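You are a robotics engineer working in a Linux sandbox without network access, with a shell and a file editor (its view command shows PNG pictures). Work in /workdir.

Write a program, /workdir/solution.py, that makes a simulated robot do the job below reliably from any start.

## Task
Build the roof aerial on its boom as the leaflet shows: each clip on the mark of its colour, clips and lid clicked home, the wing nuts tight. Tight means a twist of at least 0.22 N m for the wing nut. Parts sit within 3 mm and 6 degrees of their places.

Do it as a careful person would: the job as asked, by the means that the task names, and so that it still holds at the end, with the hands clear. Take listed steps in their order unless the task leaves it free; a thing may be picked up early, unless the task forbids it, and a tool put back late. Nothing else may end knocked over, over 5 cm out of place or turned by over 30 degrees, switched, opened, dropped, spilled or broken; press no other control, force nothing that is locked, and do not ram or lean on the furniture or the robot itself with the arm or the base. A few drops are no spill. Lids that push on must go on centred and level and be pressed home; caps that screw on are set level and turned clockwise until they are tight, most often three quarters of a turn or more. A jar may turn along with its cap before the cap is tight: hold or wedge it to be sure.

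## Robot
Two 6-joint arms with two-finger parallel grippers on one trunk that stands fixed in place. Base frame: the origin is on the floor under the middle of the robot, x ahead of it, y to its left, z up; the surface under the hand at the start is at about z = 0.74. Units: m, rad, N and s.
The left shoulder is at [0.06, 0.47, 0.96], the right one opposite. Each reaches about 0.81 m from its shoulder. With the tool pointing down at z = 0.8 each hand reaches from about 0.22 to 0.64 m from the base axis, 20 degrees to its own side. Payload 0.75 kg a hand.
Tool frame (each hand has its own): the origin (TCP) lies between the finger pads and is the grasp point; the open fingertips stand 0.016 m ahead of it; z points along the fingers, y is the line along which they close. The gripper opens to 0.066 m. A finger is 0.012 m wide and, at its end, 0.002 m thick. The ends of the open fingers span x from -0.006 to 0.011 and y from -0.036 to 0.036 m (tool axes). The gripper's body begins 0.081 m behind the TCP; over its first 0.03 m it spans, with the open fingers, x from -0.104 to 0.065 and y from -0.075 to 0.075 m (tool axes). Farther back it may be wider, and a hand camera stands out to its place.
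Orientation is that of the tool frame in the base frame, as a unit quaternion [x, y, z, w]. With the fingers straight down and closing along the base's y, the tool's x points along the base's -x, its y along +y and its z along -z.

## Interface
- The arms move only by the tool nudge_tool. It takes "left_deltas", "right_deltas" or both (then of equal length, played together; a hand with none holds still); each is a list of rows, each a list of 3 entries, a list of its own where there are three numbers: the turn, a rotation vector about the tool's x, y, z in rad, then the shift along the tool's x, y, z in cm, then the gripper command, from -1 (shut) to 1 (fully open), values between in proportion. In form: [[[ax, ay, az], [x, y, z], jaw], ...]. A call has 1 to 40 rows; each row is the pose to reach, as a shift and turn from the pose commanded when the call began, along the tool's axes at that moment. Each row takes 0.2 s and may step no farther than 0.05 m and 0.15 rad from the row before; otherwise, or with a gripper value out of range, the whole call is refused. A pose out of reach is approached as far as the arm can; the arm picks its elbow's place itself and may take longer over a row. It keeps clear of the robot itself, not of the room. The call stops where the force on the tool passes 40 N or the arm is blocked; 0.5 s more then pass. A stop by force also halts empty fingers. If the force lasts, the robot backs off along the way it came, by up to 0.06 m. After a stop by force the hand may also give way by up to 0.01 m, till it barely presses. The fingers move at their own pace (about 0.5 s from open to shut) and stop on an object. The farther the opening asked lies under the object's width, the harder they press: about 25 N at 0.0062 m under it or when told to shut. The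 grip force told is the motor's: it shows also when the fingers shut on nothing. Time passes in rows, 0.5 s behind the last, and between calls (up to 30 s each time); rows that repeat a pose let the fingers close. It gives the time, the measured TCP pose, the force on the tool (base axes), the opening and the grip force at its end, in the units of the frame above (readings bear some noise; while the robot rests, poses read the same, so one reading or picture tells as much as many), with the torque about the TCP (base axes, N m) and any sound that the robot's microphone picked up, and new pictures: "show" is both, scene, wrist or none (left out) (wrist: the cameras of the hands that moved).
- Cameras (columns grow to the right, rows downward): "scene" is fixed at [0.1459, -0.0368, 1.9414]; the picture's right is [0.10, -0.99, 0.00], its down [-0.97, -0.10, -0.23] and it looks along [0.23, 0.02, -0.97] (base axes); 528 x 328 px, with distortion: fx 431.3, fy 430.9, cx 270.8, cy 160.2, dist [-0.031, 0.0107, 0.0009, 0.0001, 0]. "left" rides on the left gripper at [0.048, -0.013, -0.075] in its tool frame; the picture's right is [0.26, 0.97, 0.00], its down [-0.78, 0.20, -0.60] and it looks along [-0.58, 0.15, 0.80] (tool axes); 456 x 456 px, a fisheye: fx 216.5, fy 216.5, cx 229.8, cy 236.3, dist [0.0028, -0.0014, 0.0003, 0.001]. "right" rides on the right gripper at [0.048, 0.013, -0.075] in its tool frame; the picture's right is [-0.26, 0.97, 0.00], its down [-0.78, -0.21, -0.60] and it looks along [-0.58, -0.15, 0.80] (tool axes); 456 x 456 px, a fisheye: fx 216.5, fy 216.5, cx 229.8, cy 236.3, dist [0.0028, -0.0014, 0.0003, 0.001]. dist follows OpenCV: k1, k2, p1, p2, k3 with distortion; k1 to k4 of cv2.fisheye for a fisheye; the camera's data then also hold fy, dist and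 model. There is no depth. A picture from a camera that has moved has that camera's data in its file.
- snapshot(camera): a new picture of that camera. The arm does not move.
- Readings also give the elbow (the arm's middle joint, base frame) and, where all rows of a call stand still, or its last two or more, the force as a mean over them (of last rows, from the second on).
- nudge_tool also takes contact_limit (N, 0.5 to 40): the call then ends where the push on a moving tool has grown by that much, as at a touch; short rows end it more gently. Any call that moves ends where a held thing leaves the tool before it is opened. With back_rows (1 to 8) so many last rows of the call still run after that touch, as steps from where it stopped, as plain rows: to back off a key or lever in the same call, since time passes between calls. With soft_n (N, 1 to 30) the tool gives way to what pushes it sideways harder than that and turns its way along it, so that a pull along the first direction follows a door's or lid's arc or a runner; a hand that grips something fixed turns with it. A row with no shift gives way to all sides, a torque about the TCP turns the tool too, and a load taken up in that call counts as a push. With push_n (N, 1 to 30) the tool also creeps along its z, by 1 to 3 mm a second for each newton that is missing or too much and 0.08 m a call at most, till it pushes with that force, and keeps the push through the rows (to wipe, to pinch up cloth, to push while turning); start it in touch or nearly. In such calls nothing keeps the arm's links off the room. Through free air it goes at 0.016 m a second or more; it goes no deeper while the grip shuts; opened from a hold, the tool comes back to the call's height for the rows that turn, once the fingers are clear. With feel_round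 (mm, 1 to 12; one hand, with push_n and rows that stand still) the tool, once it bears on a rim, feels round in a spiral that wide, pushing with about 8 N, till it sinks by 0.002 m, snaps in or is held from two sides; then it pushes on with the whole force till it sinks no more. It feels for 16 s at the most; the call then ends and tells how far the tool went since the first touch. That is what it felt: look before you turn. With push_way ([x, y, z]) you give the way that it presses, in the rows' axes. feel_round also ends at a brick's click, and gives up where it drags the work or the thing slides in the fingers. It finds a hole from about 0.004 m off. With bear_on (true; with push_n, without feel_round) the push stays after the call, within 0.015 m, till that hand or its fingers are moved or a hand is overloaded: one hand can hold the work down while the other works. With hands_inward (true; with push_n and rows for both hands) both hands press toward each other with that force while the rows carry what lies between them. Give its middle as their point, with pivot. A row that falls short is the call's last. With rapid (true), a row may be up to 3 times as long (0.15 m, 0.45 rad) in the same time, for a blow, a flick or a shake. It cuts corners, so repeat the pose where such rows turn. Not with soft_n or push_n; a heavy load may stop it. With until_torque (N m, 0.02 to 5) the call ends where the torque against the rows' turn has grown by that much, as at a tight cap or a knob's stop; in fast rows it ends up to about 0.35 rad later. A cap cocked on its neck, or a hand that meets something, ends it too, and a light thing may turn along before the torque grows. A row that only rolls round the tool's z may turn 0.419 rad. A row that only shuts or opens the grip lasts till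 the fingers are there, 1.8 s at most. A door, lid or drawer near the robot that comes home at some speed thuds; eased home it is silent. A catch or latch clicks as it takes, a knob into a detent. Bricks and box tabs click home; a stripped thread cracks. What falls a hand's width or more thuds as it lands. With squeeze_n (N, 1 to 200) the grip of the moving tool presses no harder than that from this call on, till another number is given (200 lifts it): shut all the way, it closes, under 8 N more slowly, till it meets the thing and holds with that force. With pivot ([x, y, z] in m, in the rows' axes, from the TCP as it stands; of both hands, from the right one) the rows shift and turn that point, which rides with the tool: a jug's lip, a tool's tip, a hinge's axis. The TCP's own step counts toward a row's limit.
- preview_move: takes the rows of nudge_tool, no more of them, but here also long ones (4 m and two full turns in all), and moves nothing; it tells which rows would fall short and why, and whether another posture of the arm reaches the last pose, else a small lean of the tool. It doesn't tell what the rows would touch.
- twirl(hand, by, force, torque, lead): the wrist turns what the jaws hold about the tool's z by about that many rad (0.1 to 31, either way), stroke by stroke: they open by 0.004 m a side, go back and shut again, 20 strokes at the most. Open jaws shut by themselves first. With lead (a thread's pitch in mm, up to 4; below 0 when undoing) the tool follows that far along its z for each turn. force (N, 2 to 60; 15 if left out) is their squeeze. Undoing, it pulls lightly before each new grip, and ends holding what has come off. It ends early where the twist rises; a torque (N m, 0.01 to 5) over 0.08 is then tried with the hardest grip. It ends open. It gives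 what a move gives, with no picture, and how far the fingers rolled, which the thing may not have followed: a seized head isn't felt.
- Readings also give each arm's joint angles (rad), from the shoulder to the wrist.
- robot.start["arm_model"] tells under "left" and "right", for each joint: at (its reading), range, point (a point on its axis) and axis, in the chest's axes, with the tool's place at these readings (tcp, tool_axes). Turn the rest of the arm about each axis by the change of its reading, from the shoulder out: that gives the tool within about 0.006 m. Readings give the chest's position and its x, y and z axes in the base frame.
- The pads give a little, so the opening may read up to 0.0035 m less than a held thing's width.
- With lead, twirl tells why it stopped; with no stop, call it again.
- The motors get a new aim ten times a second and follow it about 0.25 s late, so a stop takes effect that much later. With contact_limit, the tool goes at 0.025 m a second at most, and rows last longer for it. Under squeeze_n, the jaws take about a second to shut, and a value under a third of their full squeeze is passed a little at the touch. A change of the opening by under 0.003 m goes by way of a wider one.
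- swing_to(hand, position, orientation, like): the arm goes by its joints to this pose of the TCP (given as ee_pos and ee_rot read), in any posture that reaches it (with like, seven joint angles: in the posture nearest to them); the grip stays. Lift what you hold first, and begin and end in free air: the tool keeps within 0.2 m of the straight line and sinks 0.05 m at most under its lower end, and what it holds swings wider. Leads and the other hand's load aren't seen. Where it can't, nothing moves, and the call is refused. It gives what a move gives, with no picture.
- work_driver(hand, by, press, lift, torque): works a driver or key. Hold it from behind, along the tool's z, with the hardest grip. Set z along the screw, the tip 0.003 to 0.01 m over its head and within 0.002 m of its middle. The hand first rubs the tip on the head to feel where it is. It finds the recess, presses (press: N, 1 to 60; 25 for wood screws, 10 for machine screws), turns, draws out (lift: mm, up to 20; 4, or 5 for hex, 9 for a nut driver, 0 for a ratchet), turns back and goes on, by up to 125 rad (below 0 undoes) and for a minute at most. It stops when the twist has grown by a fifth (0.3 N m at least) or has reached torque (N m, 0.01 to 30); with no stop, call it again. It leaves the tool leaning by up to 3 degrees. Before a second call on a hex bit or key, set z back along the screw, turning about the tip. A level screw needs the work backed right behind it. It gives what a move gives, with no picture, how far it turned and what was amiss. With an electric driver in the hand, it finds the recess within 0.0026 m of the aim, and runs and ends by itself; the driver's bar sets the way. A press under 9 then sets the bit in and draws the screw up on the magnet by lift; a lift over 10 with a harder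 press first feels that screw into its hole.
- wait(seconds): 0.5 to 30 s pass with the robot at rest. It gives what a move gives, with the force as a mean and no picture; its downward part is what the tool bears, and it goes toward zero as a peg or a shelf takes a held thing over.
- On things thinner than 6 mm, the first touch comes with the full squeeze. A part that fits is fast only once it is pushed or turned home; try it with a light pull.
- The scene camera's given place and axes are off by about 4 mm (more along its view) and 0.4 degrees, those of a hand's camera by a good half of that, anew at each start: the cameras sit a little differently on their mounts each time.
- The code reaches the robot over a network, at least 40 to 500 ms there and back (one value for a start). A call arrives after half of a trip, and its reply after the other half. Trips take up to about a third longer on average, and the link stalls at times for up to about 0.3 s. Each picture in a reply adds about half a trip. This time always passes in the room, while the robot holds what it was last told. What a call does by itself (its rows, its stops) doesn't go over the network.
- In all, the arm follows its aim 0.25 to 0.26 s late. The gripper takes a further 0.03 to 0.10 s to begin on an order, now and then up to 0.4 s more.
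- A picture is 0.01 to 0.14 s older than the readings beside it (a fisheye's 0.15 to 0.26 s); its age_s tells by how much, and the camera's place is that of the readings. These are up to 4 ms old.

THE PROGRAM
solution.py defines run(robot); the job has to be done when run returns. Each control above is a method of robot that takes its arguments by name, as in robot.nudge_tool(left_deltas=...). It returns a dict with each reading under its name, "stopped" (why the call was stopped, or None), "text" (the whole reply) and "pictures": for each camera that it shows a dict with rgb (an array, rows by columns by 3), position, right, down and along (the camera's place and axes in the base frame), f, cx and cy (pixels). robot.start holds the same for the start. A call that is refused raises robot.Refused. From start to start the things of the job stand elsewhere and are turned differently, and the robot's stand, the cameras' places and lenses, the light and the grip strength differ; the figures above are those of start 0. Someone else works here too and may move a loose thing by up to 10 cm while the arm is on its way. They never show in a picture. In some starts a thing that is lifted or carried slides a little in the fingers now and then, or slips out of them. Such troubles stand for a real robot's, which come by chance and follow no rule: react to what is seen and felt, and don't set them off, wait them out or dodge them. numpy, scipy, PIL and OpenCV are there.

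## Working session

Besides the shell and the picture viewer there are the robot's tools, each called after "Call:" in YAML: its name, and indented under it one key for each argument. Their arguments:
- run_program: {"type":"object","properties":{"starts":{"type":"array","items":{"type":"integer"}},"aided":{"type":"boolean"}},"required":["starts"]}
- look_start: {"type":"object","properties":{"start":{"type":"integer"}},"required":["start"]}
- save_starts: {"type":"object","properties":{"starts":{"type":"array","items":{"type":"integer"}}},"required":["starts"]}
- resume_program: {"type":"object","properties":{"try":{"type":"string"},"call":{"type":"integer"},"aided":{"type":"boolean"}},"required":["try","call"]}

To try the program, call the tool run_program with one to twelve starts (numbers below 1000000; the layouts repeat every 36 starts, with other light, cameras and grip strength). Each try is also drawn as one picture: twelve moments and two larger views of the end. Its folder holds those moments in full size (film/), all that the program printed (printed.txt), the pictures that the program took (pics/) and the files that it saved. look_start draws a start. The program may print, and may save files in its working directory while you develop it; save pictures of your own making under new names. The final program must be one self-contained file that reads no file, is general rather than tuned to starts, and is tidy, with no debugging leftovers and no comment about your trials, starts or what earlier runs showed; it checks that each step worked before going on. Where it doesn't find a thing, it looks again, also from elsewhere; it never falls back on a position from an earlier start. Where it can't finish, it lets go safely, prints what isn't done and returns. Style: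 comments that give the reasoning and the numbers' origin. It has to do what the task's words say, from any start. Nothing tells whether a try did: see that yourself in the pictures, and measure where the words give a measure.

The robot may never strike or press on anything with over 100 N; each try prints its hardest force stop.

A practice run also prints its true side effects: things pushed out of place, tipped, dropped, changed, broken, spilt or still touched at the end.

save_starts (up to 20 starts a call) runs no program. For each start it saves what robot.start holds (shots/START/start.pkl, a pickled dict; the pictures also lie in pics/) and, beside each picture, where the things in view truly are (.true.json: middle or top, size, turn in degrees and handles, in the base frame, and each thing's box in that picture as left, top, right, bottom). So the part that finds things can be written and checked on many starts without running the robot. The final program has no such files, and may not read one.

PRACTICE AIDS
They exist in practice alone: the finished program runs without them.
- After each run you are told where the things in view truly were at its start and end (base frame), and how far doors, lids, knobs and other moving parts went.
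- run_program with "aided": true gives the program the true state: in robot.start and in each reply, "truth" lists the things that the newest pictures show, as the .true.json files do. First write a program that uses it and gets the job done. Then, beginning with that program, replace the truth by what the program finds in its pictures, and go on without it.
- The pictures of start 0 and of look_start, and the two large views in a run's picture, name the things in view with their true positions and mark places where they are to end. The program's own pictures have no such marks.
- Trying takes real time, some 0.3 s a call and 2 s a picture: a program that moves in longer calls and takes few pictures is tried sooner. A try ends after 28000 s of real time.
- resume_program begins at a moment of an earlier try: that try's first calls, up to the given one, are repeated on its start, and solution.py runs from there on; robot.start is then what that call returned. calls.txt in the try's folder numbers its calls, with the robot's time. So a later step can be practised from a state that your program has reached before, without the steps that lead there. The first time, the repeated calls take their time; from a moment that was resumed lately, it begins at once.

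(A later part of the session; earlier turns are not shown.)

```bash
cd /workdir && cat src/30_belief.py src/40_arm.py
```

```text
# ---------------------------------------------------------------- what is believed

class Belief:
    """A Kalman filter over the errors of both arms and the poses of all things."""

    def __init__(self):
        self.values, self.covariance = np.zeros(0), np.zeros((0, 0))

    def add(self, deviations):
        count = len(deviations)
        slot = slice(len(self.values), len(self.values) + count)
        self.values = np.pad(self.values, (0, count))
        self.covariance = np.pad(self.covariance, (0, count))
        self.fade(slot, deviations)
        return slot

    def fade(self, slot, deviations, kept=0.0):
        """Forgets what was learnt about some values, all of it or all but a share."""
        self.values[slot] *= kept
        self.covariance[slot] *= kept
        self.covariance[:, slot] *= kept
        self.loosen(slot, np.sqrt(1 - kept ** 2) * np.array(deviations))

    def loosen(self, slot, deviations):
        self.covariance[slot, slot] += np.diag(np.square(deviations))

    def spread(self, slopes):
        return slopes @ self.covariance @ slopes.T

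    def learn(self, slopes, fit):
        spread = self.spread(slopes) + fit.floor
        gain = self.covariance @ slopes.T @ inv(np.eye(6) + fit.information @ spread)
        self.values += gain @ fit.pull
        self.covariance -= gain @ fit.information @ (slopes @ self.covariance)
        self.covariance = (self.covariance + self.covariance.T) / 2


class Frame:
    """An uncertain pose that rides on another frame, on a hand or on the room (None)."""

    def __init__(self, belief):
        self.belief, self.slot = belief, belief.add(np.zeros(6))
        self.carrier, self.anchor = None, np.eye(4)

    def put(self, carrier, anchor, deviations):
        self.carrier, self.anchor = carrier, anchor
        self.belief.fade(self.slot, deviations)

    def loosen(self, deviations):
        self.belief.loosen(self.slot, deviations)

    @property
    def local(self):
        return nudged(self.anchor, self.belief.values[self.slot])

    @property
    def pose(self):
        return self.carrier.pose @ self.local if self.carrier else self.local

    def slopes(self):
        """How the pose moves in the base frame with each value of the belief."""
        slopes = self.carrier.slopes() if self.carrier else np.zeros((6, len(self.belief.values)))
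        slopes[:, self.slot] += adjoint(self.pose)
        return slopes


class TrueHand:
    """Where a hand truly is, given its joint readings and what is known of their errors."""

    # In rad for each joint, from pictures of known things: a fixed offset, bending under
    # the arm's weight, a rest that changes with the posture, and the encoders' steps.
    OFFSET = (0.015, 0.015, 0.015, 0.04, 0.04, 0.04)
    BENDING = (0, 0.01, 0.01, 0, 0.01, 0)
    WANDER = (0.001, 0.001, 0.0015, 0.003, 0.003, 0.003)
    ROUNDING = (0.0006,) * 6

    def __init__(self, belief, name, angles):
        self.belief, self.name, self.angles = belief, name, angles
        self.offset, self.bending = belief.add(self.OFFSET), belief.add(self.BENDING)
        self.wander, self.rounding = belief.add(self.WANDER), belief.add(self.ROUNDING)
        self.mount = Frame(belief)
        self.mount.put(None, pose(shoulder(name)), doubt(4, 0.3))

    def read(self, angles):
        travel = norm(angles - self.angles)
        if travel > 0:
            self.belief.fade(self.wander, self.WANDER, kept=np.exp(-travel / 0.8))
            self.belief.fade(self.rounding, self.ROUNDING)
        self.angles = angles

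    def errors(self, angles):
        values = self.belief.values
        return (values[self.offset] + values[self.bending] * joint_loads(angles)
                + values[self.wander] + values[self.rounding])

    @property
    def stand(self):
        return self.mount.pose @ inv(self.mount.anchor)

    def pose_at(self, angles):
        return self.stand @ tool_pose(self.name, angles + self.errors(angles))

    @property
    def pose(self):
        return self.pose_at(self.angles)

    def rough_angles(self, targets):
        return joint_angles(self.name, inv(self.stand) @ targets) - self.belief.values[self.offset]

    def angles_for(self, target):
        """The readings at which the hand truly has the target pose."""
        true = joint_angles(self.name, inv(self.stand) @ target)
        return true - self.errors(true - self.errors(true))

    def slopes(self):
        slopes = self.mount.slopes()
        twists = joint_twists(self.name, self.angles + self.errors(self.angles))
        slopes[:, self.offset] = slopes[:, self.wander] = slopes[:, self.rounding] = twists
        slopes[:, self.bending] = twists * joint_loads(self.angles)
        return slopes


# ---------------------------------------------------------------- moving an arm

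class Setback(Exception):
    """A step did not go as meant; the part is to be looked for and tried anew."""


WIDE_OPEN = 0.066
# For each joint, measured by small moves and pushes: by how much it misses a step as it
# breaks loose (rad), and how stiff it is (N m a rad).
SCATTER = np.array([1.5, 3.5, 3.5, 3, 3, 3]) / 1000
STIFFNESS = np.array([300, 340, 300, 80, 85, 20])


class Arm:
    """Moves one arm by its joints, making up for their sag and friction."""

    def __init__(self, robot, name, belief):
        self.robot, self.name = robot, name
        self.take_readings(robot.start)
        self.hand = TrueHand(belief, name, self.angles)
        # Which way each joint last went, and by how much a touch holds it back.
        self.ways, self.behind = np.zeros((2, 6))
        self.asked_opening = WIDE_OPEN
        self.held = self.grip = None
        self.clicked = False
        self.wood_hues = []
        picture = robot.start['pictures'][name]
        axes = np.transpose([picture['right'], picture['down'], picture['along']])
        told = pose(picture['position'], Rotation.from_matrix(axes).as_rotvec())
        self.camera = Frame(belief)
        self.camera.put(self.hand, inv(tool_pose(name, self.angles)) @ told, doubt((2, 2, 4), 0.3))

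    def take_readings(self, reply):
        # The third of the seven angles belongs to no joint.
        self.angles = np.delete(reply[self.name + '_joint angles'], 2)
        self.opening = reply[self.name + '_grip_width']
        self.force = np.array(reply[self.name + '_contact_force'])
        self.torque = np.array(reply[self.name + '_torque'])

    def aim(self, angles, ways):
        """The pose to command so that joints coming these ways stop at these angles.

        Measured by moving to and fro: each joint stops short by its friction, and the
        shoulder and the elbow also sag under their load (rad).
        """
        load = joint_loads(angles)[1]
        friction = np.array([0.0017, 0.006 + 0.012 * load, 0.0047, 0.0015, 0.0022, 0.0018])
        sag = np.array([0, 0.025 * load, 0.005, 0, 0, 0])
        return tool_pose(self.name, angles - sag + friction * ways)

    def course(self, waypoints, pace):
        """Commanded poses through joint waypoints, the first being the present one."""
        here, self.behind = self.angles + self.behind, np.zeros(6)
        aims = [self.aim(here, self.ways)]
        for goal in waypoints:
            # Under half a step of the encoders a joint is as near as it can be told.
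            moving = abs(goal - here) > 0.0008
            goal = np.where(moving, goal, here)
            self.ways = np.where(moving, np.sign(goal - here), self.ways)
            fine = [self.aim(angles, self.ways) for angles in np.linspace(here, goal, 9)]
            steps = np.array([step_between(a, b) for a, b in itertools.pairwise(fine)])
            rows = 8 * max(norm(steps[:, :3], axis=1).max() / pace,
                           norm(steps[:, 3:], axis=1).max() / 0.135)
            if norm(step_between(aims[-1], fine[0])) > 0.002:
                aims.append(fine[0])
            aims += [self.aim(angles, self.ways)
                     for angles in np.linspace(here, goal, int(rows) + 2)[1:]]
            here = goal
        return aims

    def play(self, aims, **options):
        """Sends commanded poses as rows, 40 to a call, and gives why they stopped if they did."""
        jaw = 2 * self.asked_opening / WIDE_OPEN - 1
        for first in range(0, len(aims) - 1, 40):
            steps = [step_between(aims[first], aim) for aim in aims[first + 1:first + 41]]
            rows = [[step[3:].tolist(), (step[:3] * 100).tolist(), jaw] for step in steps]
            try:
                reply = self.robot.nudge_tool(**{self.name + '_deltas': rows}, **options)
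            except self.robot.Refused as reason:
                raise Setback(reason) from None
            self.take_readings(reply)
            self.hand.read(self.angles)
            self.clicked |= any(word in str(reply.get('heard')) for word in ('snap', 'click'))
            if reply['stopped']:
                self.ways, self.behind = np.zeros((2, 6))
                return reply['stopped']
        return None

    def follow(self, waypoints, pace=0.04):
        if np.isnan(waypoints).any():
            raise Setback('out of reach')
        aims = self.course(waypoints, pace)
        stopped = self.play(aims + aims[-1:])
        if self.shut_on_nothing:
            raise Setback('it slipped out of the fingers')
        if stopped:
            raise Setback(stopped)

    def line(self, start, target):
        """Joint waypoints, 15 mm apart at most, along a straight line of the true hand."""
        step = step_between(start, target)
        shares = np.linspace(0, 1, int(norm(step[:3]) / 0.015) + 2)[1:]
        return [self.hand.angles_for(nudged(start, share * step)) for share in shares]

    def slide(self, target, pace=0.01):
        self.follow(self.line(self.hand.pose, target), pace)

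    def levers(self):
        """Columns: how each joint shifts and turns the hand, in the base's axes."""
        return adjoint(pose(-self.hand.pose[:3, 3])) @ joint_twists(self.name, self.angles)

    def settle(self, target, within=doubt((0.9, 0.9, 2), 1.2)):
        """Goes straight to a pose in free air and corrects what the joints fell short by."""
        self.slide(target)
        came = self.ways
        for _ in range(8):
            miss = adjoint(pose(-target[:3, 3]) @ target) @ step_between(self.hand.pose, target)
            if norm(miss / within) < 1:
                break
            # Every joint that moves adds its scatter, twice over if it turns back, so only
            # those move that are worth it.
            choices = []
            for chosen in itertools.product((0, 1), repeat=6):
                levers = self.levers() * chosen / within[:, None]
                turns = np.linalg.lstsq(levers, miss / within, rcond=None)[0]
                scatter = norm(levers * SCATTER * np.sqrt(1 + (turns * came < 0)))
                left = np.hypot(norm(levers @ turns - miss / within), scatter)
                choices.append((left, turns))
            self.follow([self.angles + min(choices[1:], key=lambda choice: choice[0])[1]])

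    def lower(self, farthest):
        """Goes straight down till the hand trails its command by 5 mm, a push of some 10 N."""
        for _ in np.arange(4 * MM, farthest, 4 * MM):
            asked = self.hand.angles_for(raised(self.hand.pose, -4 * MM)) + self.behind
            self.follow([asked], 0.01)
            self.behind = asked - self.angles
            if self.levers()[2] @ self.behind < -5 * MM:
                break

    def push_to_click(self, steps):
        """Asks the springy joints for 5 N more a step, keeping short of the 40 N stop."""
        for _ in range(steps):
            if self.clicked or self.force[2] > 30:
                break
            before = self.angles + self.behind
            asked = before - 5 * self.levers()[2] / STIFFNESS
            if self.play([self.aim(angles, self.ways) for angles in (before, asked, asked)]):
                break
            self.behind = asked - self.angles

    def ease(self, kept=0.0):
        """Keeps a share of the push. With none, each joint is left amid its friction."""
        before = self.aim(self.angles + self.behind, self.ways)
        self.ways, self.behind = self.ways * bool(kept), self.behind * kept
        self.play([before] + [self.aim(self.angles + self.behind, self.ways)] * 2)

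    def roll(self, angle, pace, **options):
        """Turns the last joint alone, clockwise from above, and gives why it stopped if it did."""
        turns = np.linspace(0, angle, int(abs(angle) / pace) + 2)
        self.ways[5] = np.sign(angle) * HANDS[self.name]
        return self.play([about_z(turn) for turn in turns], **options)

    @property
    def rolled(self):
        return self.angles[5] * HANDS[self.name]

    def set_opening(self, opening):
        self.asked_opening = float(np.clip(opening, 0, WIDE_OPEN))
        # A stop halts the fingers too, so the order is then given once more.
        if self.play([np.eye(4)] * 5):
            self.play([np.eye(4)] * 5)

    @property
    def shut_on_nothing(self):
        return self.opening < 1 * MM

    def view(self):
        return View(self, self.robot.snapshot(camera=self.name)['pictures'][self.name])
```

```bash
cd /workdir && cat src/50_room.py src/55_parts.py
```

```text
# ---------------------------------------------------------------- the table and its things

CELL = 2 * MM
GRID = np.moveaxis(np.mgrid[0.15:0.95:CELL, -0.85:0.95:CELL], 0, -1)
UPRIGHT = np.eye(4)
PROPPED_UP = doubt(3, 8)
TRUNK_FRONT, TRUNK_HEIGHT = 0.195, 0.17


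def cells(points):
    """Index into maps of the table; points beyond it get its border."""
    index = np.rint((points[..., :2] - GRID[0, 0]) / CELL).astype(int)
    return tuple(np.moveaxis(np.clip(index, 0, np.array(GRID.shape[:2]) - 1), -1, 0))


def widened(image, by):
    size = 2 * round(by / CELL) + 1
    return cv2.dilate(np.float32(image), cv2.getStructuringElement(cv2.MORPH_ELLIPSE, (size, size)))


class Thing(Frame):
    def __init__(self, belief, name, solids):
        super().__init__(belief)
        self.name, self.shape = name, Shape(solids)
        self.found = False
        sides = [pose(turn=np.radians(turn)) for turn in
                 ((0, 0, 0), (180, 0, 0), (90, 0, 0), (-90, 0, 0), (0, 90, 0), (0, -90, 0))]
        self.skin = np.vstack([apply(inv(side), self.top_view(side)[0]) for side in sides])

    @property
    def surface(self):
        return apply(self.pose, self.skin)

    def top_view(self, lean):
        """Points 1.3 mm apart on its upper side when it lies so, and their paints."""
        corners = apply(lean, self.shape.starts)
        low, high, eye = corners.min(0) + 0.1 * MM, corners.max(0), np.array([0, 0, 50])
        rays = np.mgrid[low[0]:high[0]:1.3 * MM, low[1]:high[1]:1.3 * MM, 0:1].reshape(3, -1).T
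        rays -= eye
        ranges, paints, _ = cast([(self.shape, pose(-eye) @ lean)], rays)
        hit = np.isfinite(ranges)
        return eye + rays[hit] * ranges[hit, None], paints[hit]


def stencils(top, paints):
    """A mask for each paint of a top view, and one for the ring of table around it."""
    half = int(norm(top[:, :2], axis=1).max() / CELL) + 8
    index = np.rint(top[:, :2] / CELL).astype(int) + half
    masks = {paint: np.zeros((2 * half + 1,) * 2, np.float32) for paint in set(paints)}
    for paint, mask in masks.items():
        mask[tuple(index[paints == paint].T)] = 1
    whole = sum(masks.values()) > 0
    masks['table'] = widened(whole, 12 * MM) - widened(whole, 6 * MM)
    return {paint: mask / mask.sum() for paint, mask in masks.items()}


def camera_pose(view):
    return view.arm.hand.pose_at(view.angles) @ view.arm.camera.local


def sightings(view, points):
    """The pixels of a map of points, and their worth: slanting looks smear and hide things."""
    camera = np.float32(camera_pose(view))
    rays = np.float32(points) - camera[:3, 3]
    pixels = view.project(rays @ camera[:3, :3])
    steepness = rays[..., 2] ** 2 / (rays ** 2 @ np.ones(3, np.float32))
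    return pixels, sample(view.unhidden, pixels) * steepness ** 6


def best_views(views, place):
    return sorted(views, key=lambda view: -sightings(view, [[place[:3, 3]]])[1].item())


def plan_view(views, paint, height, ground=GRID, masks=None):
    """How much the level at this height looks like the paint, seen from above."""
    total, weights = np.zeros(ground.shape[:2], np.float32), 1e-3
    level = np.insert(ground, 2, TABLE + height, -1)
    for view in views:
        pixels, weight = sightings(view, level)
        if masks:
            weight *= sample(masks[view], pixels)
        total, weights = total + weight * sample(view.likeness(paint), pixels), weights + weight
    return total / weights


class Room:
    """The things on the table, as far as the pictures have shown them."""

    def __init__(self, belief, parts):
        self.belief, self.parts = belief, parts
        self.boom = Thing(belief, 'boom', boom_solids() + cradle_solids())
        self.bench = np.zeros(GRID.shape[:2], bool)
        self.standing = np.zeros(GRID.shape[:2], np.float32)
        self.overhanging = np.float32(GRID[..., 0] < TRUNK_FRONT) * TRUNK_HEIGHT

    def things(self, but=None):
        return [thing for thing in [self.boom] + self.parts if thing.found and thing is not but]

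    def taken(self, margin, but=None):
        """A map of the cells that the known things cover."""
        covered = np.zeros(GRID.shape[:2])
        for thing in self.things(but):
            covered[cells(thing.surface)] = 1
        return widened(covered, margin) > 0

    def fit(self, view, thing, moved_by=0):
        """Fits a thing to a view, and gives how the fit hangs on the belief."""
        camera = view.arm.camera
        view.arm.hand.read(view.angles)
        seen_from = inv(camera.pose)
        slopes = adjoint(inv(thing.pose)) @ (thing.slopes() - camera.slopes())
        others = [(other.shape, seen_from @ other.pose) for other in self.things(but=thing)]
        others.append((view.fingers, inv(camera.local)))
        # It searches wider than the filter believes, lest one bad fit lock out good ones.
        spread = 2 * self.belief.spread(slopes) + np.diag((2 * FIT_FLOOR) ** 2 + moved_by ** 2)
        return Fit(view, thing.shape, seen_from @ thing.pose, spread, others), slopes

    def observe(self, view, things, leeways=()):
        """Learns from where a view shows these things, and gives their fits."""
        fits = {}
        for thing in things:
            fits[thing], slopes = self.fit(view, thing)
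            moved_by = np.zeros(6)
            for leeway in leeways:
                # A thing is taken to have moved only if that explains the picture clearly better.
                wider, _ = self.fit(view, thing, leeway)
                if wider.good and wider.score > (fits[thing].score + 0.1) * fits[thing].good:
                    fits[thing], moved_by = wider, leeway
            if fits[thing].good:
                thing.loosen(moved_by)
                self.belief.learn(slopes, fits[thing])
        view.arm.hand.read(view.arm.angles)
        return fits

    def observe_fingers(self, arm, views):
        """The fingers' outline tells how the camera truly sits on the hand."""
        slopes = adjoint(inv(arm.hand.pose)) @ (arm.hand.slopes() - arm.camera.slopes())

        def fit_fingers(view):
            ends = Shape(finger_solids(view.opening, FINGER_ENDS, 'black'))
            roots = Shape(finger_solids(view.opening, FINGER_COVER[1:], 'finger'))
            guess = inv(arm.camera.local)
            return Fit(view, ends, guess, 2 * self.belief.spread(slopes), [(roots, guess)])

        # The clearest view goes first, as it narrows the search in the others.
        own = [view for view in views if view.arm is arm]
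        for view in sorted(own, key=lambda view: -fit_fingers(view).support)[:4]:
            if (fit := fit_fingers(view)).good:
                self.belief.learn(slopes, fit)

    def likely_places(self, thing, views, leans, count, ground=GRID, slack=0):
        """Scores and poses on the table whose top view looks like the thing, the best first."""
        free = np.float32(~self.taken(4 * MM, but=thing)[cells(ground)])
        furniture = np.dstack([GRID, TABLE + self.standing])[self.standing > 0]
        known = np.vstack([furniture] + [other.surface for other in self.things(but=thing)])
        looks_like = functools.partial(plan_view, views, ground=ground, masks={
            view: view.past(apply(inv(camera_pose(view)), known)) for view in views})
        best, chosen, tried = np.zeros(free.shape), np.zeros(free.shape, int), []
        for lean in leans:
            top, paints = thing.top_view(lean)
            plans = {paint: looks_like(paint, top[paints == paint, 2].mean())
                     for paint in PAINTS.keys() & set(paints)}
            plans = {paint: widened(free * plan, slack) for paint, plan in plans.items()}
            table = np.maximum(looks_like('table', top[:, 2].mean()), 1 - free)
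            # An upright part looks the same after half a turn.
            circle = 180 if abs(lean[2, 2]) > 0.99 and thing is not self.boom else 360
            for turn in map(about_z, np.arange(0, circle, 5) * DEGREE):
                masks = stencils(apply(turn, top), paints)
                shares = [np.maximum(cv2.filter2D(plan, -1, masks[paint] - masks['table']), 0.02)
                          for paint, plan in plans.items()]
                score = np.prod(shares, axis=0) ** (1 / len(shares))
                score *= cv2.filter2D(table, -1, masks['table'])
                chosen[score > best] = len(tried)
                tried.append(turn @ lean)
                best = np.maximum(best, score)
        best[widened(self.standing, 10 * MM)[cells(ground)] > 0] = 0
        places = []
        while best.max() > 0.04 and len(places) < count:
            cell = np.unravel_index(best.argmax(), best.shape)
            places.append((best[cell], pose((*ground[cell], TABLE)) @ tried[chosen[cell]]))
            best[norm(ground - ground[cell], axis=-1) < 0.025] = 0
        return places

    def find_boom(self, views):
        """Finds the boom in single views, for only through it do the views come to agree."""
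        boom, middle = self.boom, GRID[50:300, 200:700]
        guesses = [guess for view in views if abs(camera_pose(view)[1, 3]) < 0.22
                   for guess in self.likely_places(boom, [view], [UPRIGHT], 1, middle, 8 * MM)]
        for _, place in sorted(guesses, key=lambda guess: -guess[0]):
            boom.put(None, place, doubt((20, 20, 0.1), (0.05, 0.05, 4)))
            nearest = sorted(views, key=lambda view: apart(camera_pose(view), place))
            boom.found = sum(self.observe(view, [boom])[boom].good for view in nearest) >= 4
            if boom.found:
                break
        return boom.found

    def find(self, part, views, guesses, leeways=()):
        """Takes the guess whose edges fit the views best, if two views bear it out."""
        def merit(place):
            part.lay(place)
            fits = [self.fit(view, part, sum(leeways))[0] for view in best_views(views, place)[:3]]
            # Nine falls in ten end upright and hardly any upside down, so that counts too.
            return sum(fit.support + fit.contrast / 2 for fit in fits) + 0.3 * place[2, 2]

        part.found = False
        if guesses:
            place = max((place for _, place in guesses), key=merit)
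            part.lay(place)
            # Real parts score 1.1 and more, look-alikes 0.9 at the most.
            part.found = sum(self.observe(view, [part], leeways)[part].score > 1
                             for view in best_views(views, place)[:4]) >= 2
        for view in views:
            view.arm.hand.read(view.arm.angles)
        return part.found

    def chart(self, views):
        """Maps the heights of all that is neither bare table nor part of the kit."""
        kit = np.vstack([thing.surface for thing in self.things()])
        beyond = np.maximum(kit[:, :2].min(0) - GRID, GRID - kit[:, :2].max(0))
        # Floor and walls may look like the table, so only the kit's own span is trusted.
        self.bench = (beyond < 0).all(-1)
        covered = (plan_view(views, 'table', 0) < 0.45) & ~self.taken(8 * MM)
        covered &= GRID[..., 0] > kit[:, 0].min()
        _, regions = cv2.connectedComponents(np.uint8(widened(covered, 4 * MM) == 0))
        bare = widened(regions == np.bincount(regions[self.bench])[1:].argmax() + 1, 4 * MM)
        # What is under 5 cm wide is but the smear of a part.
        covered = cv2.morphologyEx(1 - bare, cv2.MORPH_OPEN, np.ones((25, 25))) > 0
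        # A leaflet hides all behind it; it leans back by 20 degrees and is 0.28 m high.
        leaflets = np.logical_and.accumulate(covered[::-1])[::-1]
        slopes = np.minimum(leaflets.cumsum(0) * CELL / np.tan(20 * DEGREE), 0.29)
        # The rest is taken as high as the label feeder, whose label juts 35 mm forward.
        boxes = 0.078 * (covered & ~leaflets)
        self.standing = np.float32(np.where(beyond[..., 1] > 0.13, 0.5, slopes + boxes))
        labels = widened(np.roll(boxes, -round(0.035 / CELL), 0), 4 * MM)
        self.overhanging = np.maximum(self.overhanging, labels)


# ---------------------------------------------------------------- grips and seats

# The hand's pose in the part's frame, the part's width there, the grip's cost (1 is as
# much as setting the part down once more), and whether it will do to seat the part.
Grip = collections.namedtuple('Grip', 'pose width cost firm')
FROM_ABOVE, ALL_ROUND, ASKEW = range(-50, 51, 10), range(-180, 180, 10), (-12, 12)
FINGER_ROOM = 8 * MM
BACKED = pose((0, 0, -20 * MM))


def grips(middles, turns, width, cost=0.0, rolls=(0,), pitches=FROM_ABOVE, pads=(2, 0, 10)):
    """Grips (mm, degrees) that close along the turned y axis, leaning about x and y.

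    The point between the pads, given in the tool's frame, goes to a middle on the part,
    or to its twin half a turn round.
    """
    middles = sorted({(s * x, s * y, z) for x, y, z in middles for s in SIDES})
    made = []
    for middle, turn, flip, roll, pitch in itertools.product(
            np.array(middles) * MM, *map(np.radians, (turns, (0, 180), rolls, pitches))):
        # The pads' lowest corner reaches equally far past the middle however they are pitched.
        rise = (6 * abs(np.cos(pitch)) + 7 * abs(np.sin(pitch)) - 6) * MM * np.sign(np.cos(pitch))
        hand = (pose(middle, (0, 0, turn + flip)) @ pose(turn=(roll, 0, 0))
                @ pose((0, 0, rise), (0, pitch, 0)) @ FINGERS_DOWN @ pose(np.multiply(pads, -MM)))
        made.append(Grip(hand, width * MM, cost + 1 + hand[2, 2], firm=not cost))
    return made


class Part(Thing):
    """A loose thing with its grips, and its seat on the boom.

    The seat is (y, z) in the boom's drawing; from the hover height over it (mm) the part
    just clears the boom and the studs.
    """

    def __init__(self, belief, name, solids, seat, hover, fixing, all_grips):
        super().__init__(belief, name, solids)
        self.hover, self.fixing, self.fitted = hover * MM, fixing, False
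        turns = np.arange(0, 360, 30 if fixing == 'thread' else 180) * DEGREE
        self.seats = np.array([pose(np.r_[0, seat] * MM, (0, 0, turn)) for turn in turns])
        self.middle = self.skin.mean(0) * (0, 0, 1)
        # Its skin thinned to the outermost point in every 5 mm, for the many checks of room.
        outermost = self.skin[np.argsort(-norm((self.skin - self.middle) / self.shape.high, 1, 1))]
        self.cloud = outermost[np.unique(outermost // (5 * MM), axis=0, return_index=True)[1]]
        self.grips = sorted(filter(self.admits, all_grips), key=lambda grip: grip.cost)

    def admits(self, grip):
        """Whether the part itself stays out of the wedges of the open fingers."""
        x, y, z = apply(inv(grip.pose), self.cloud).T
        back, out = 16 * MM - z, abs(y) - grip.width / 2
        in_finger = ((back > 0) & (abs(x - 3 * MM) < 5 * MM + 0.33 * back)
                     & (out > 1.5 * MM) & (out < FINGER_ROOM / 2 + 2 * MM + 0.42 * back))
        return not (in_finger | (back > 0.09)).any()

    def leaning(self, axis, degrees):
        """Its pose on the table when it leans so far about its x (0) or y (1) axis."""
        turned = pose(turn=np.eye(3)[axis] * degrees * DEGREE) @ pose(-self.middle)
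        return raised(turned, -apply(turned, self.shape.starts)[:, 2].min())

    def tips_to(self, axis, degrees):
        """The lean at which it comes to rest when let go at this one."""
        lowest = min((degrees, degrees - 5, degrees + 5),
                     key=lambda angle: apply(self.leaning(axis, angle), self.middle)[2])
        return degrees if lowest == degrees else self.tips_to(axis, lowest)

    def rests(self):
        """The ways it may lie after a fall; standing on end is too unlikely."""
        angles = {(axis, self.tips_to(axis, degrees))
                  for axis in (0, 1) for degrees in range(5, 180, 10)}
        rests = [self.leaning(*lean) for lean in sorted(angles) if lean not in ((1, 0), (1, 180))]
        return [rest for rest in rests if apply(rest, self.middle)[2] < 22 * MM]

    def leans(self):
        """Costs and poses in which to let it go, cheapest those that soonest get it upright."""
        leans = [(0, UPRIGHT)]
        for axis, side, degrees in itertools.product((0, 1), SIDES, range(10, 121, 10)):
            rest = self.tips_to(axis, degrees + 5)
            leans.append((rest / 30 + abs(degrees - rest) / 25, self.leaning(axis, side * degrees)))
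        return sorted(leans, key=lambda lean: lean[0])

    def slipping(self, millimetres, degrees):
        """Standard deviations for sliding and turning on the table, however it lies."""
        up = abs(self.pose[2, :3])
        return doubt(millimetres * (1.02 - up), degrees * (0.02 + up))

    def lay(self, place):
        self.put(None, place, np.zeros(6))
        self.loosen(self.slipping(4, 6))


def leaflet_steps(belief):
    """The parts, step by step; within a step the order is free.

    The grips that have a cost only serve to move a part, or to right one that has fallen.
    """
    part = functools.partial(Part, belief)
    by_legs = grips([(0, 0, 3), (0, 7, 3)], [90], 28.8, 0.6, pitches=ALL_ROUND)
    by_rod = grips([(23, 0, 20), (36, 0, 20), (55, 0, 20)], [0], 8, 0.5,
                   ALL_ROUND, range(-30, 31, 10), pads=(2, 0, 12.5))
    directors = [part(colour + ' director', director_solids(colour), (MARKS[colour], 36), 16,
                      'click', grips([(0, 0, 23)], [0], 16) + by_rod) for colour in COLOURS]
    dipole = part('dipole', dipole_solids(), (MARKS['black'], 36), 16, 'click',
                  grips([(0, 0, 26)], [0], 40) + by_legs
                  + grips([(0, 0, 29.5)], [90], 50, 0.2, pitches=ALL_ROUND))
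    lid = part('lid', lid_solids(), (MARKS['black'], 66), 10, 'click',
               grips([(0, 0, 13.5)], [0], 40) + grips([(0, 0, 13.5)], [90], 50)
               + grips([(0, 0, 22)], range(0, 180, 15), 9, 0.7)
               + grips([(15, 0, 10.5)], [0], 40, 0.8, pitches=ALL_ROUND)
               + grips([(0, 10, 10.5)], [90], 50, 0.8, pitches=ALL_ROUND))
    saddle = part('saddle', saddle_solids(), (222, 48), 31, None,
                  grips([(0, 0, 7.5)], [90], 32) + grips([(0, 30, 12)], [90], 32, 0.4)
                  + grips([(0, 46, 8)], [90], 32, 0.8, pitches=ALL_ROUND)
                  + grips([(10, 30, 8), (-10, 30, 8)], [90], 16, 0.8, rolls=(90, -90)))
    reflector = part('reflector', reflector_solids(), (122, 36), 22, None,
                     grips([(0, 0, 20.5)], [0], 26) + grips([(35, 0, 20.5)], [0], 26, 0.7) + by_legs
                     + grips([(30, 7, 19.5), (-30, 7, 19.5)], [0], 3, 0.8, rolls=(90, -90)))
    strap = part('strap', strap_solids(), (222, 64), 15, None,
                 grips([(0, 0, 11)], [90], 26) + grips([(0, 30, 6.2)], [90], 26, 1)
                 + grips([(0, 46, 1.5)], [90], 26, 1, pitches=ALL_ROUND)
                 + grips([(7, 0, 13.5)], [90], 3, 1, rolls=(90, -90)))
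    # A nut is screwed by two of its hub's eight flats, with the wrist in line with it.
    flats = [67.5, 112.5]
    on_nut = (grips([(0, 0, 9)], flats, 14, pitches=[0], pads=(0.5, 0, 10))
              + grips([(0, 0, 9)], flats, 14, 0.2) + grips([(0, 0, 9)], [90], 15, 0.4)
              + grips([(0, 0, 10)], flats + [90], 14.5, 1, ASKEW)
              + grips([(0, 0, 15), (3, 0, 14)], [0], 33, 0.3, pitches=ALL_ROUND))
    nuts = [part(f'wing nut {i}', nut_solids(), seat, 13, 'thread', on_nut)
            for i, seat in enumerate([(122, 57), (180, 67), (264, 67)], 1)]
    return [directors, [dipole], [lid], [saddle, reflector], [strap], nuts]
```

```bash
cd /workdir && cat src/60_plan.py
```

```text
# ---------------------------------------------------------------- room to move

# Joint limits (rad) a little inside the true ones, and off the stretched elbow and wrist.
LOWEST = np.array([-2.0, -1.0, 0.45, -2.4, 0.22, -2.9])
HIGHEST = np.array([2.0, 1.205, 2.6, 2.4, 2.0, 2.9])
EASE = np.array([0.1, 0.075, 0.25, 0.8, 0.2, 0.15])


def strain(angles):
    """0 for an easy posture, rising to 1 at a joint's limit, and infinite beyond."""
    slack = (np.minimum(angles - LOWEST, HIGHEST - angles) / EASE).min(-1)
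    return np.where(slack >= 0, np.maximum(1 - slack, 0) + 0.03 * abs(angles[..., 5]), np.inf)


def cage(solid, counts):
    """Points on the skin of a solid that is lofted between two rectangles."""
    low, high, _ = solid
    shares = np.mgrid[tuple(slice(0, 1, count * 1j) for count in counts)].reshape(3, -1).T
    u, v, w = shares[(shares % 1 == 0).any(1)].T[..., None]
    corners = low + w[..., None] * (high - low)
    return corners[:, 0] + u * (corners[:, 1] - corners[:, 0]) + v * (corners[:, 3] - corners[:, 0])


@functools.cache
def finger_points(opening):
    sections = (-3, 8.5, 0, 2, 16), (-26, 26, 5, 26, -42), (-21, 21, 5, 28, -76)
    return np.vstack([cage(solid, (4, 3, levels)) for solid, levels
                      in zip(finger_solids(opening, sections, 'finger'), (10, 3) * 2)])


# The fingers' rail, the brackets on both sides of it, and the wrist. They fill the spans
# that the task gives; their shape is as the other hand's camera shows it.
BODY_POINTS = np.vstack([cage(box(*span, 'body'), counts) for span, counts in (
    ((-22, 22, -75, 75, -115, -78), (3, 9, 3)), ((36, 65, -26, 26, -110, -76), (3, 4, 3)),
    ((-118, -36, -26, 26, -158, -99), (5, 4, 4)), ((-38, 38, -38, 38, -245, -140), (3, 3, 4)))])


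class Terrain:
    """Height maps of the table, with some things left out or as if they were fitted."""

    def __init__(self, room, without=(), fitted=()):
        kit = np.zeros_like(room.standing)
        placed = [(thing, thing.pose) for thing in room.things() if thing not in without]
        for thing, place in placed + [(part, room.boom.pose @ part.seats[0]) for part in fitted]:
            skin = apply(place, thing.skin)
            np.maximum.at(kit, cells(skin), np.float32(skin[:, 2] - TABLE))
        # A lying part can pass under the boom and under all that is fitted to it.
        self.low = np.maximum(room.standing, kit * (kit < 45 * MM))
        self.tall = np.max([room.standing, room.overhanging, kit], axis=0)
        self.roofs, self.bench = widened(self.tall * (self.tall > self.low), 4 * MM), room.bench
        self.padded = functools.cache(self.pad)

    def pad(self, margin):
        heights = widened(self.tall, margin)
        return np.where(heights > 0, heights + margin, max(margin - 6 * MM, 0))

    def covers(self, points):
        return (points[:, 2] - TABLE < self.roofs[cells(points)] - 25 * MM).any()

    def hits(self, poses, points, margin):
        """For each pose, whether any of the points that it carries is within the margin."""
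        moved = points @ poses[:, :3, :3].transpose(0, 2, 1) + poses[:, None, :3, 3]
        return (moved[..., 2] - TABLE < self.padded(margin)[cells(moved)]).any(1)

    def hits_hand(self, poses, opening, margin):
        # The body's points lie farther apart, so they get more margin.
        return (self.hits(poses, finger_points(round(opening, 3)), margin)
                | self.hits(poses, BODY_POINTS, min(4 * margin, margin + 8 * MM)))

    def route(self, arm, target):
        """Joint waypoints to a pose: up and back from both ends as far as needs be."""
        def toll(first, second):
            way = np.linspace(first, second, int(norm((first - second) * SWEEP) / 0.012) + 2)
            poses = np.array([arm.hand.pose_at(angles) for angles in way])
            # What slips out of the fingers should fall on the table, not beside it.
            cost = len(way) + 5 * bool(arm.held) * np.sum(~self.bench[cells(poses[:, :3, 3])])
            for margin, price in ((0, 1000), (4 * MM, 100), (16 * MM, 10)):
                hit = self.hits_hand(poses, max(arm.opening, arm.asked_opening), margin)
                if arm.held:
                    hit |= self.hits(poses @ arm.held.local, arm.held.cloud, margin)
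                cost += price * hit.sum()
            return cost

        def gates(end):
            place = arm.hand.pose_at(end)
            options = [arm.hand.angles_for(pose((-back, 0, up)) @ place)
                       for back in (0, 0.04, 0.1, 0.2) for up in (0, 0.03, 0.07, 0.12) if back or up]
            options += [end - (0, up, 0, 0, 0, 0) for up in (0.1, 0.2, 0.35)]
            return [(0, end)] + [(toll(end, gate), gate) for gate in options
                                 if np.isfinite(strain(gate))]

        goal = arm.hand.angles_for(target)
        if np.isnan(goal).any():
            raise Setback('out of reach')
        least, best = np.inf, None
        pairs = itertools.product(gates(arm.angles), gates(goal))
        for (leave, first), (enter, second) in sorted(pairs, key=lambda p: p[0][0] + p[1][0]):
            if leave + enter < least and (cost := leave + toll(first, second) + enter) < least:
                least, best = cost, [first, second, goal]
        return best


# About how far a radian of each joint sweeps the hand or what it holds.
SWEEP = np.array([0.6, 0.6, 0.4, 0.2, 0.2, 0.15])


# ---------------------------------------------------------------- planning a part's way

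Take = collections.namedtuple('Take', 'cost arm grip way_out')
Drop = collections.namedtuple('Drop', 'cost place seat')
NO_TAKE, NO_DROP = Take(np.inf, None, None, None), Drop(np.inf, None, None)


class Planner:
    """Chooses the hand and the grip for a part, and where that grip can bring it."""

    def __init__(self, room, arms, part, without=(), fitted=()):
        self.room, self.arms, self.part = room, arms, part
        self.terrain = Terrain(room, (part, *without), fitted)

    def effort(self, arm, grip, places):
        """The cost of holding the part at each of these places; infinite where it can't be."""
        poses = places @ grip.pose
        costs = np.maximum(*(strain(arm.hand.rough_angles(raised(poses, up))) for up in (0, 0.045)))
        for margin, price in ((0, np.inf), (2 * MM, 2), (6 * MM, 0.5)):
            left = np.flatnonzero(np.isfinite(costs))
            if len(left):
                hit = self.terrain.hits_hand(poses[left], grip.width + FINGER_ROOM, margin)
                costs[left[hit]] += price
        return costs

    def ways_out(self):
        """Paths that slide the part to where it can be lifted, the shortest first."""
        here, cloud = self.part.pose, self.part.cloud
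        if self.part.carrier or not self.terrain.covers(apply(here, cloud)):
            return [here[None]]
        middle, ways = pose(here[:3, 3]), []
        for turn, heading in itertools.product((0, 0.6, -0.6), np.arange(24) * np.pi / 12):
            for length in np.arange(0.02, 0.2, 0.01):
                step = np.array([length * np.cos(heading), length * np.sin(heading), 0, 0, 0, turn])
                end = nudged(middle, step * (1 - 6 * MM / length)) @ inv(middle) @ here
                if not self.terrain.covers(apply(end, cloud)):
                    way = np.array([raised(nudged(middle, share * step) @ inv(middle) @ here, 2 * MM)
                                    for share in np.linspace(0, 1, int(length / 0.008) + 2)])
                    swept = np.vstack([apply(place, cloud) for place in way[1:]])
                    if (swept[:, 2] - TABLE > self.terrain.low[cells(swept)]).all():
                        ways.append((length + 0.1 * abs(turn), np.concatenate([[here], way])))
                    break
        return [way for _, way in sorted(ways, key=lambda pair: pair[0])[:10]]

    def takes(self, grip):
        """How each hand can get the part free with this grip."""
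        from_above = (self.part.pose @ grip.pose)[2, 2] < -0.4
        for arm in self.arms:
            if from_above and np.isfinite(self.effort(arm, grip, self.part.pose[None])):
                ways = [Take(grip.cost + self.effort(arm, grip, way).max() + 0.08 * (len(way) - 1),
                             arm, grip, way[1:]) for way in self.ways_out]
                yield min(ways, key=lambda take: take.cost, default=NO_TAKE)

    def best_take(self, onward=lambda arm, grip: 0):
        best = NO_TAKE
        for grip in itertools.takewhile(lambda grip: grip.cost < best.cost, self.part.grips):
            for take in self.takes(grip):
                if take.cost < best.cost and (cost := take.cost + onward(take.arm, grip)) < best.cost:
                    best = take._replace(cost=cost)
        return best

    def to_seat(self, arm, grip):
        if not grip.firm:
            return NO_DROP
        places = self.room.boom.pose @ self.part.seats
        # A leaning hand sees less of the seat, and pushes less truly.
        costs = self.effort(arm, grip, places) + 6 * (1 + grip.pose[2, 2])
        return Drop(costs.min(), places[costs.argmin()], self.part.seats[costs.argmin()])

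    def spots(self):
        """Bare places for the part, and the cost from each to the seat in one or two grips."""
        free = self.room.bench & (widened(self.terrain.tall, 12 * MM) == 0)
        middles = GRID[::8, ::8][free[::8, ::8]]
        places = []
        for turn in np.arange(12) * np.pi / 12:
            shadow = apply(about_z(turn), self.part.cloud)[:, :2]
            places += [pose((x, y, TABLE), (0, 0, turn + flip)) for flip in (0, np.pi)
                       for x, y in middles[free[cells(middles[:, None] + shadow)].all(1)]]
        places = np.random.default_rng(0).permutation(places)[:600].reshape(-1, 4, 4)
        holds = [(arm, grip) for arm in self.arms for grip in self.part.grips if grip.cost < 0.5]
        costs = np.array([grip.cost + self.effort(arm, grip, places) for arm, grip in holds])
        seating = np.array([[self.to_seat(arm, grip).cost] for arm, grip in holds])
        relay = (costs + (costs + seating).min(0)).min(1, keepdims=True, initial=np.inf) + 1
        return places, (costs + np.minimum(seating, relay)).min(0)

    def to_table(self, arm, grip):
        """The best bare place, with the part as near to upright as the table lets the hand go."""
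        spots, onward = self.spots
        costs = 1 + onward + 0.3 * norm(spots[:, :2, 3] - self.part.pose[:2, 3], axis=1)
        hand = np.vstack([finger_points(round(grip.width + FINGER_ROOM, 3)), BODY_POINTS])
        for cost, lean in self.part.leans:
            fall = max(0.1 * MM - apply(lean @ grip.pose, hand)[:, 2].min(), 0)
            if fall < 5 * MM:
                places = spots @ raised(lean, fall)
                totals = cost + costs + fall / (5 * MM) + self.effort(arm, grip, places)
                if np.isfinite(totals).any():
                    return Drop(totals.min(), places[totals.argmin()], None)
        return NO_DROP

    def onward(self, arm, grip):
        """The seat if the grip serves well there, else the better of seat and table."""
        direct = self.to_seat(arm, grip)
        if direct.cost < 1:
            return direct
        return min(direct, self.to_table(arm, grip), key=lambda drop: drop.cost)
```

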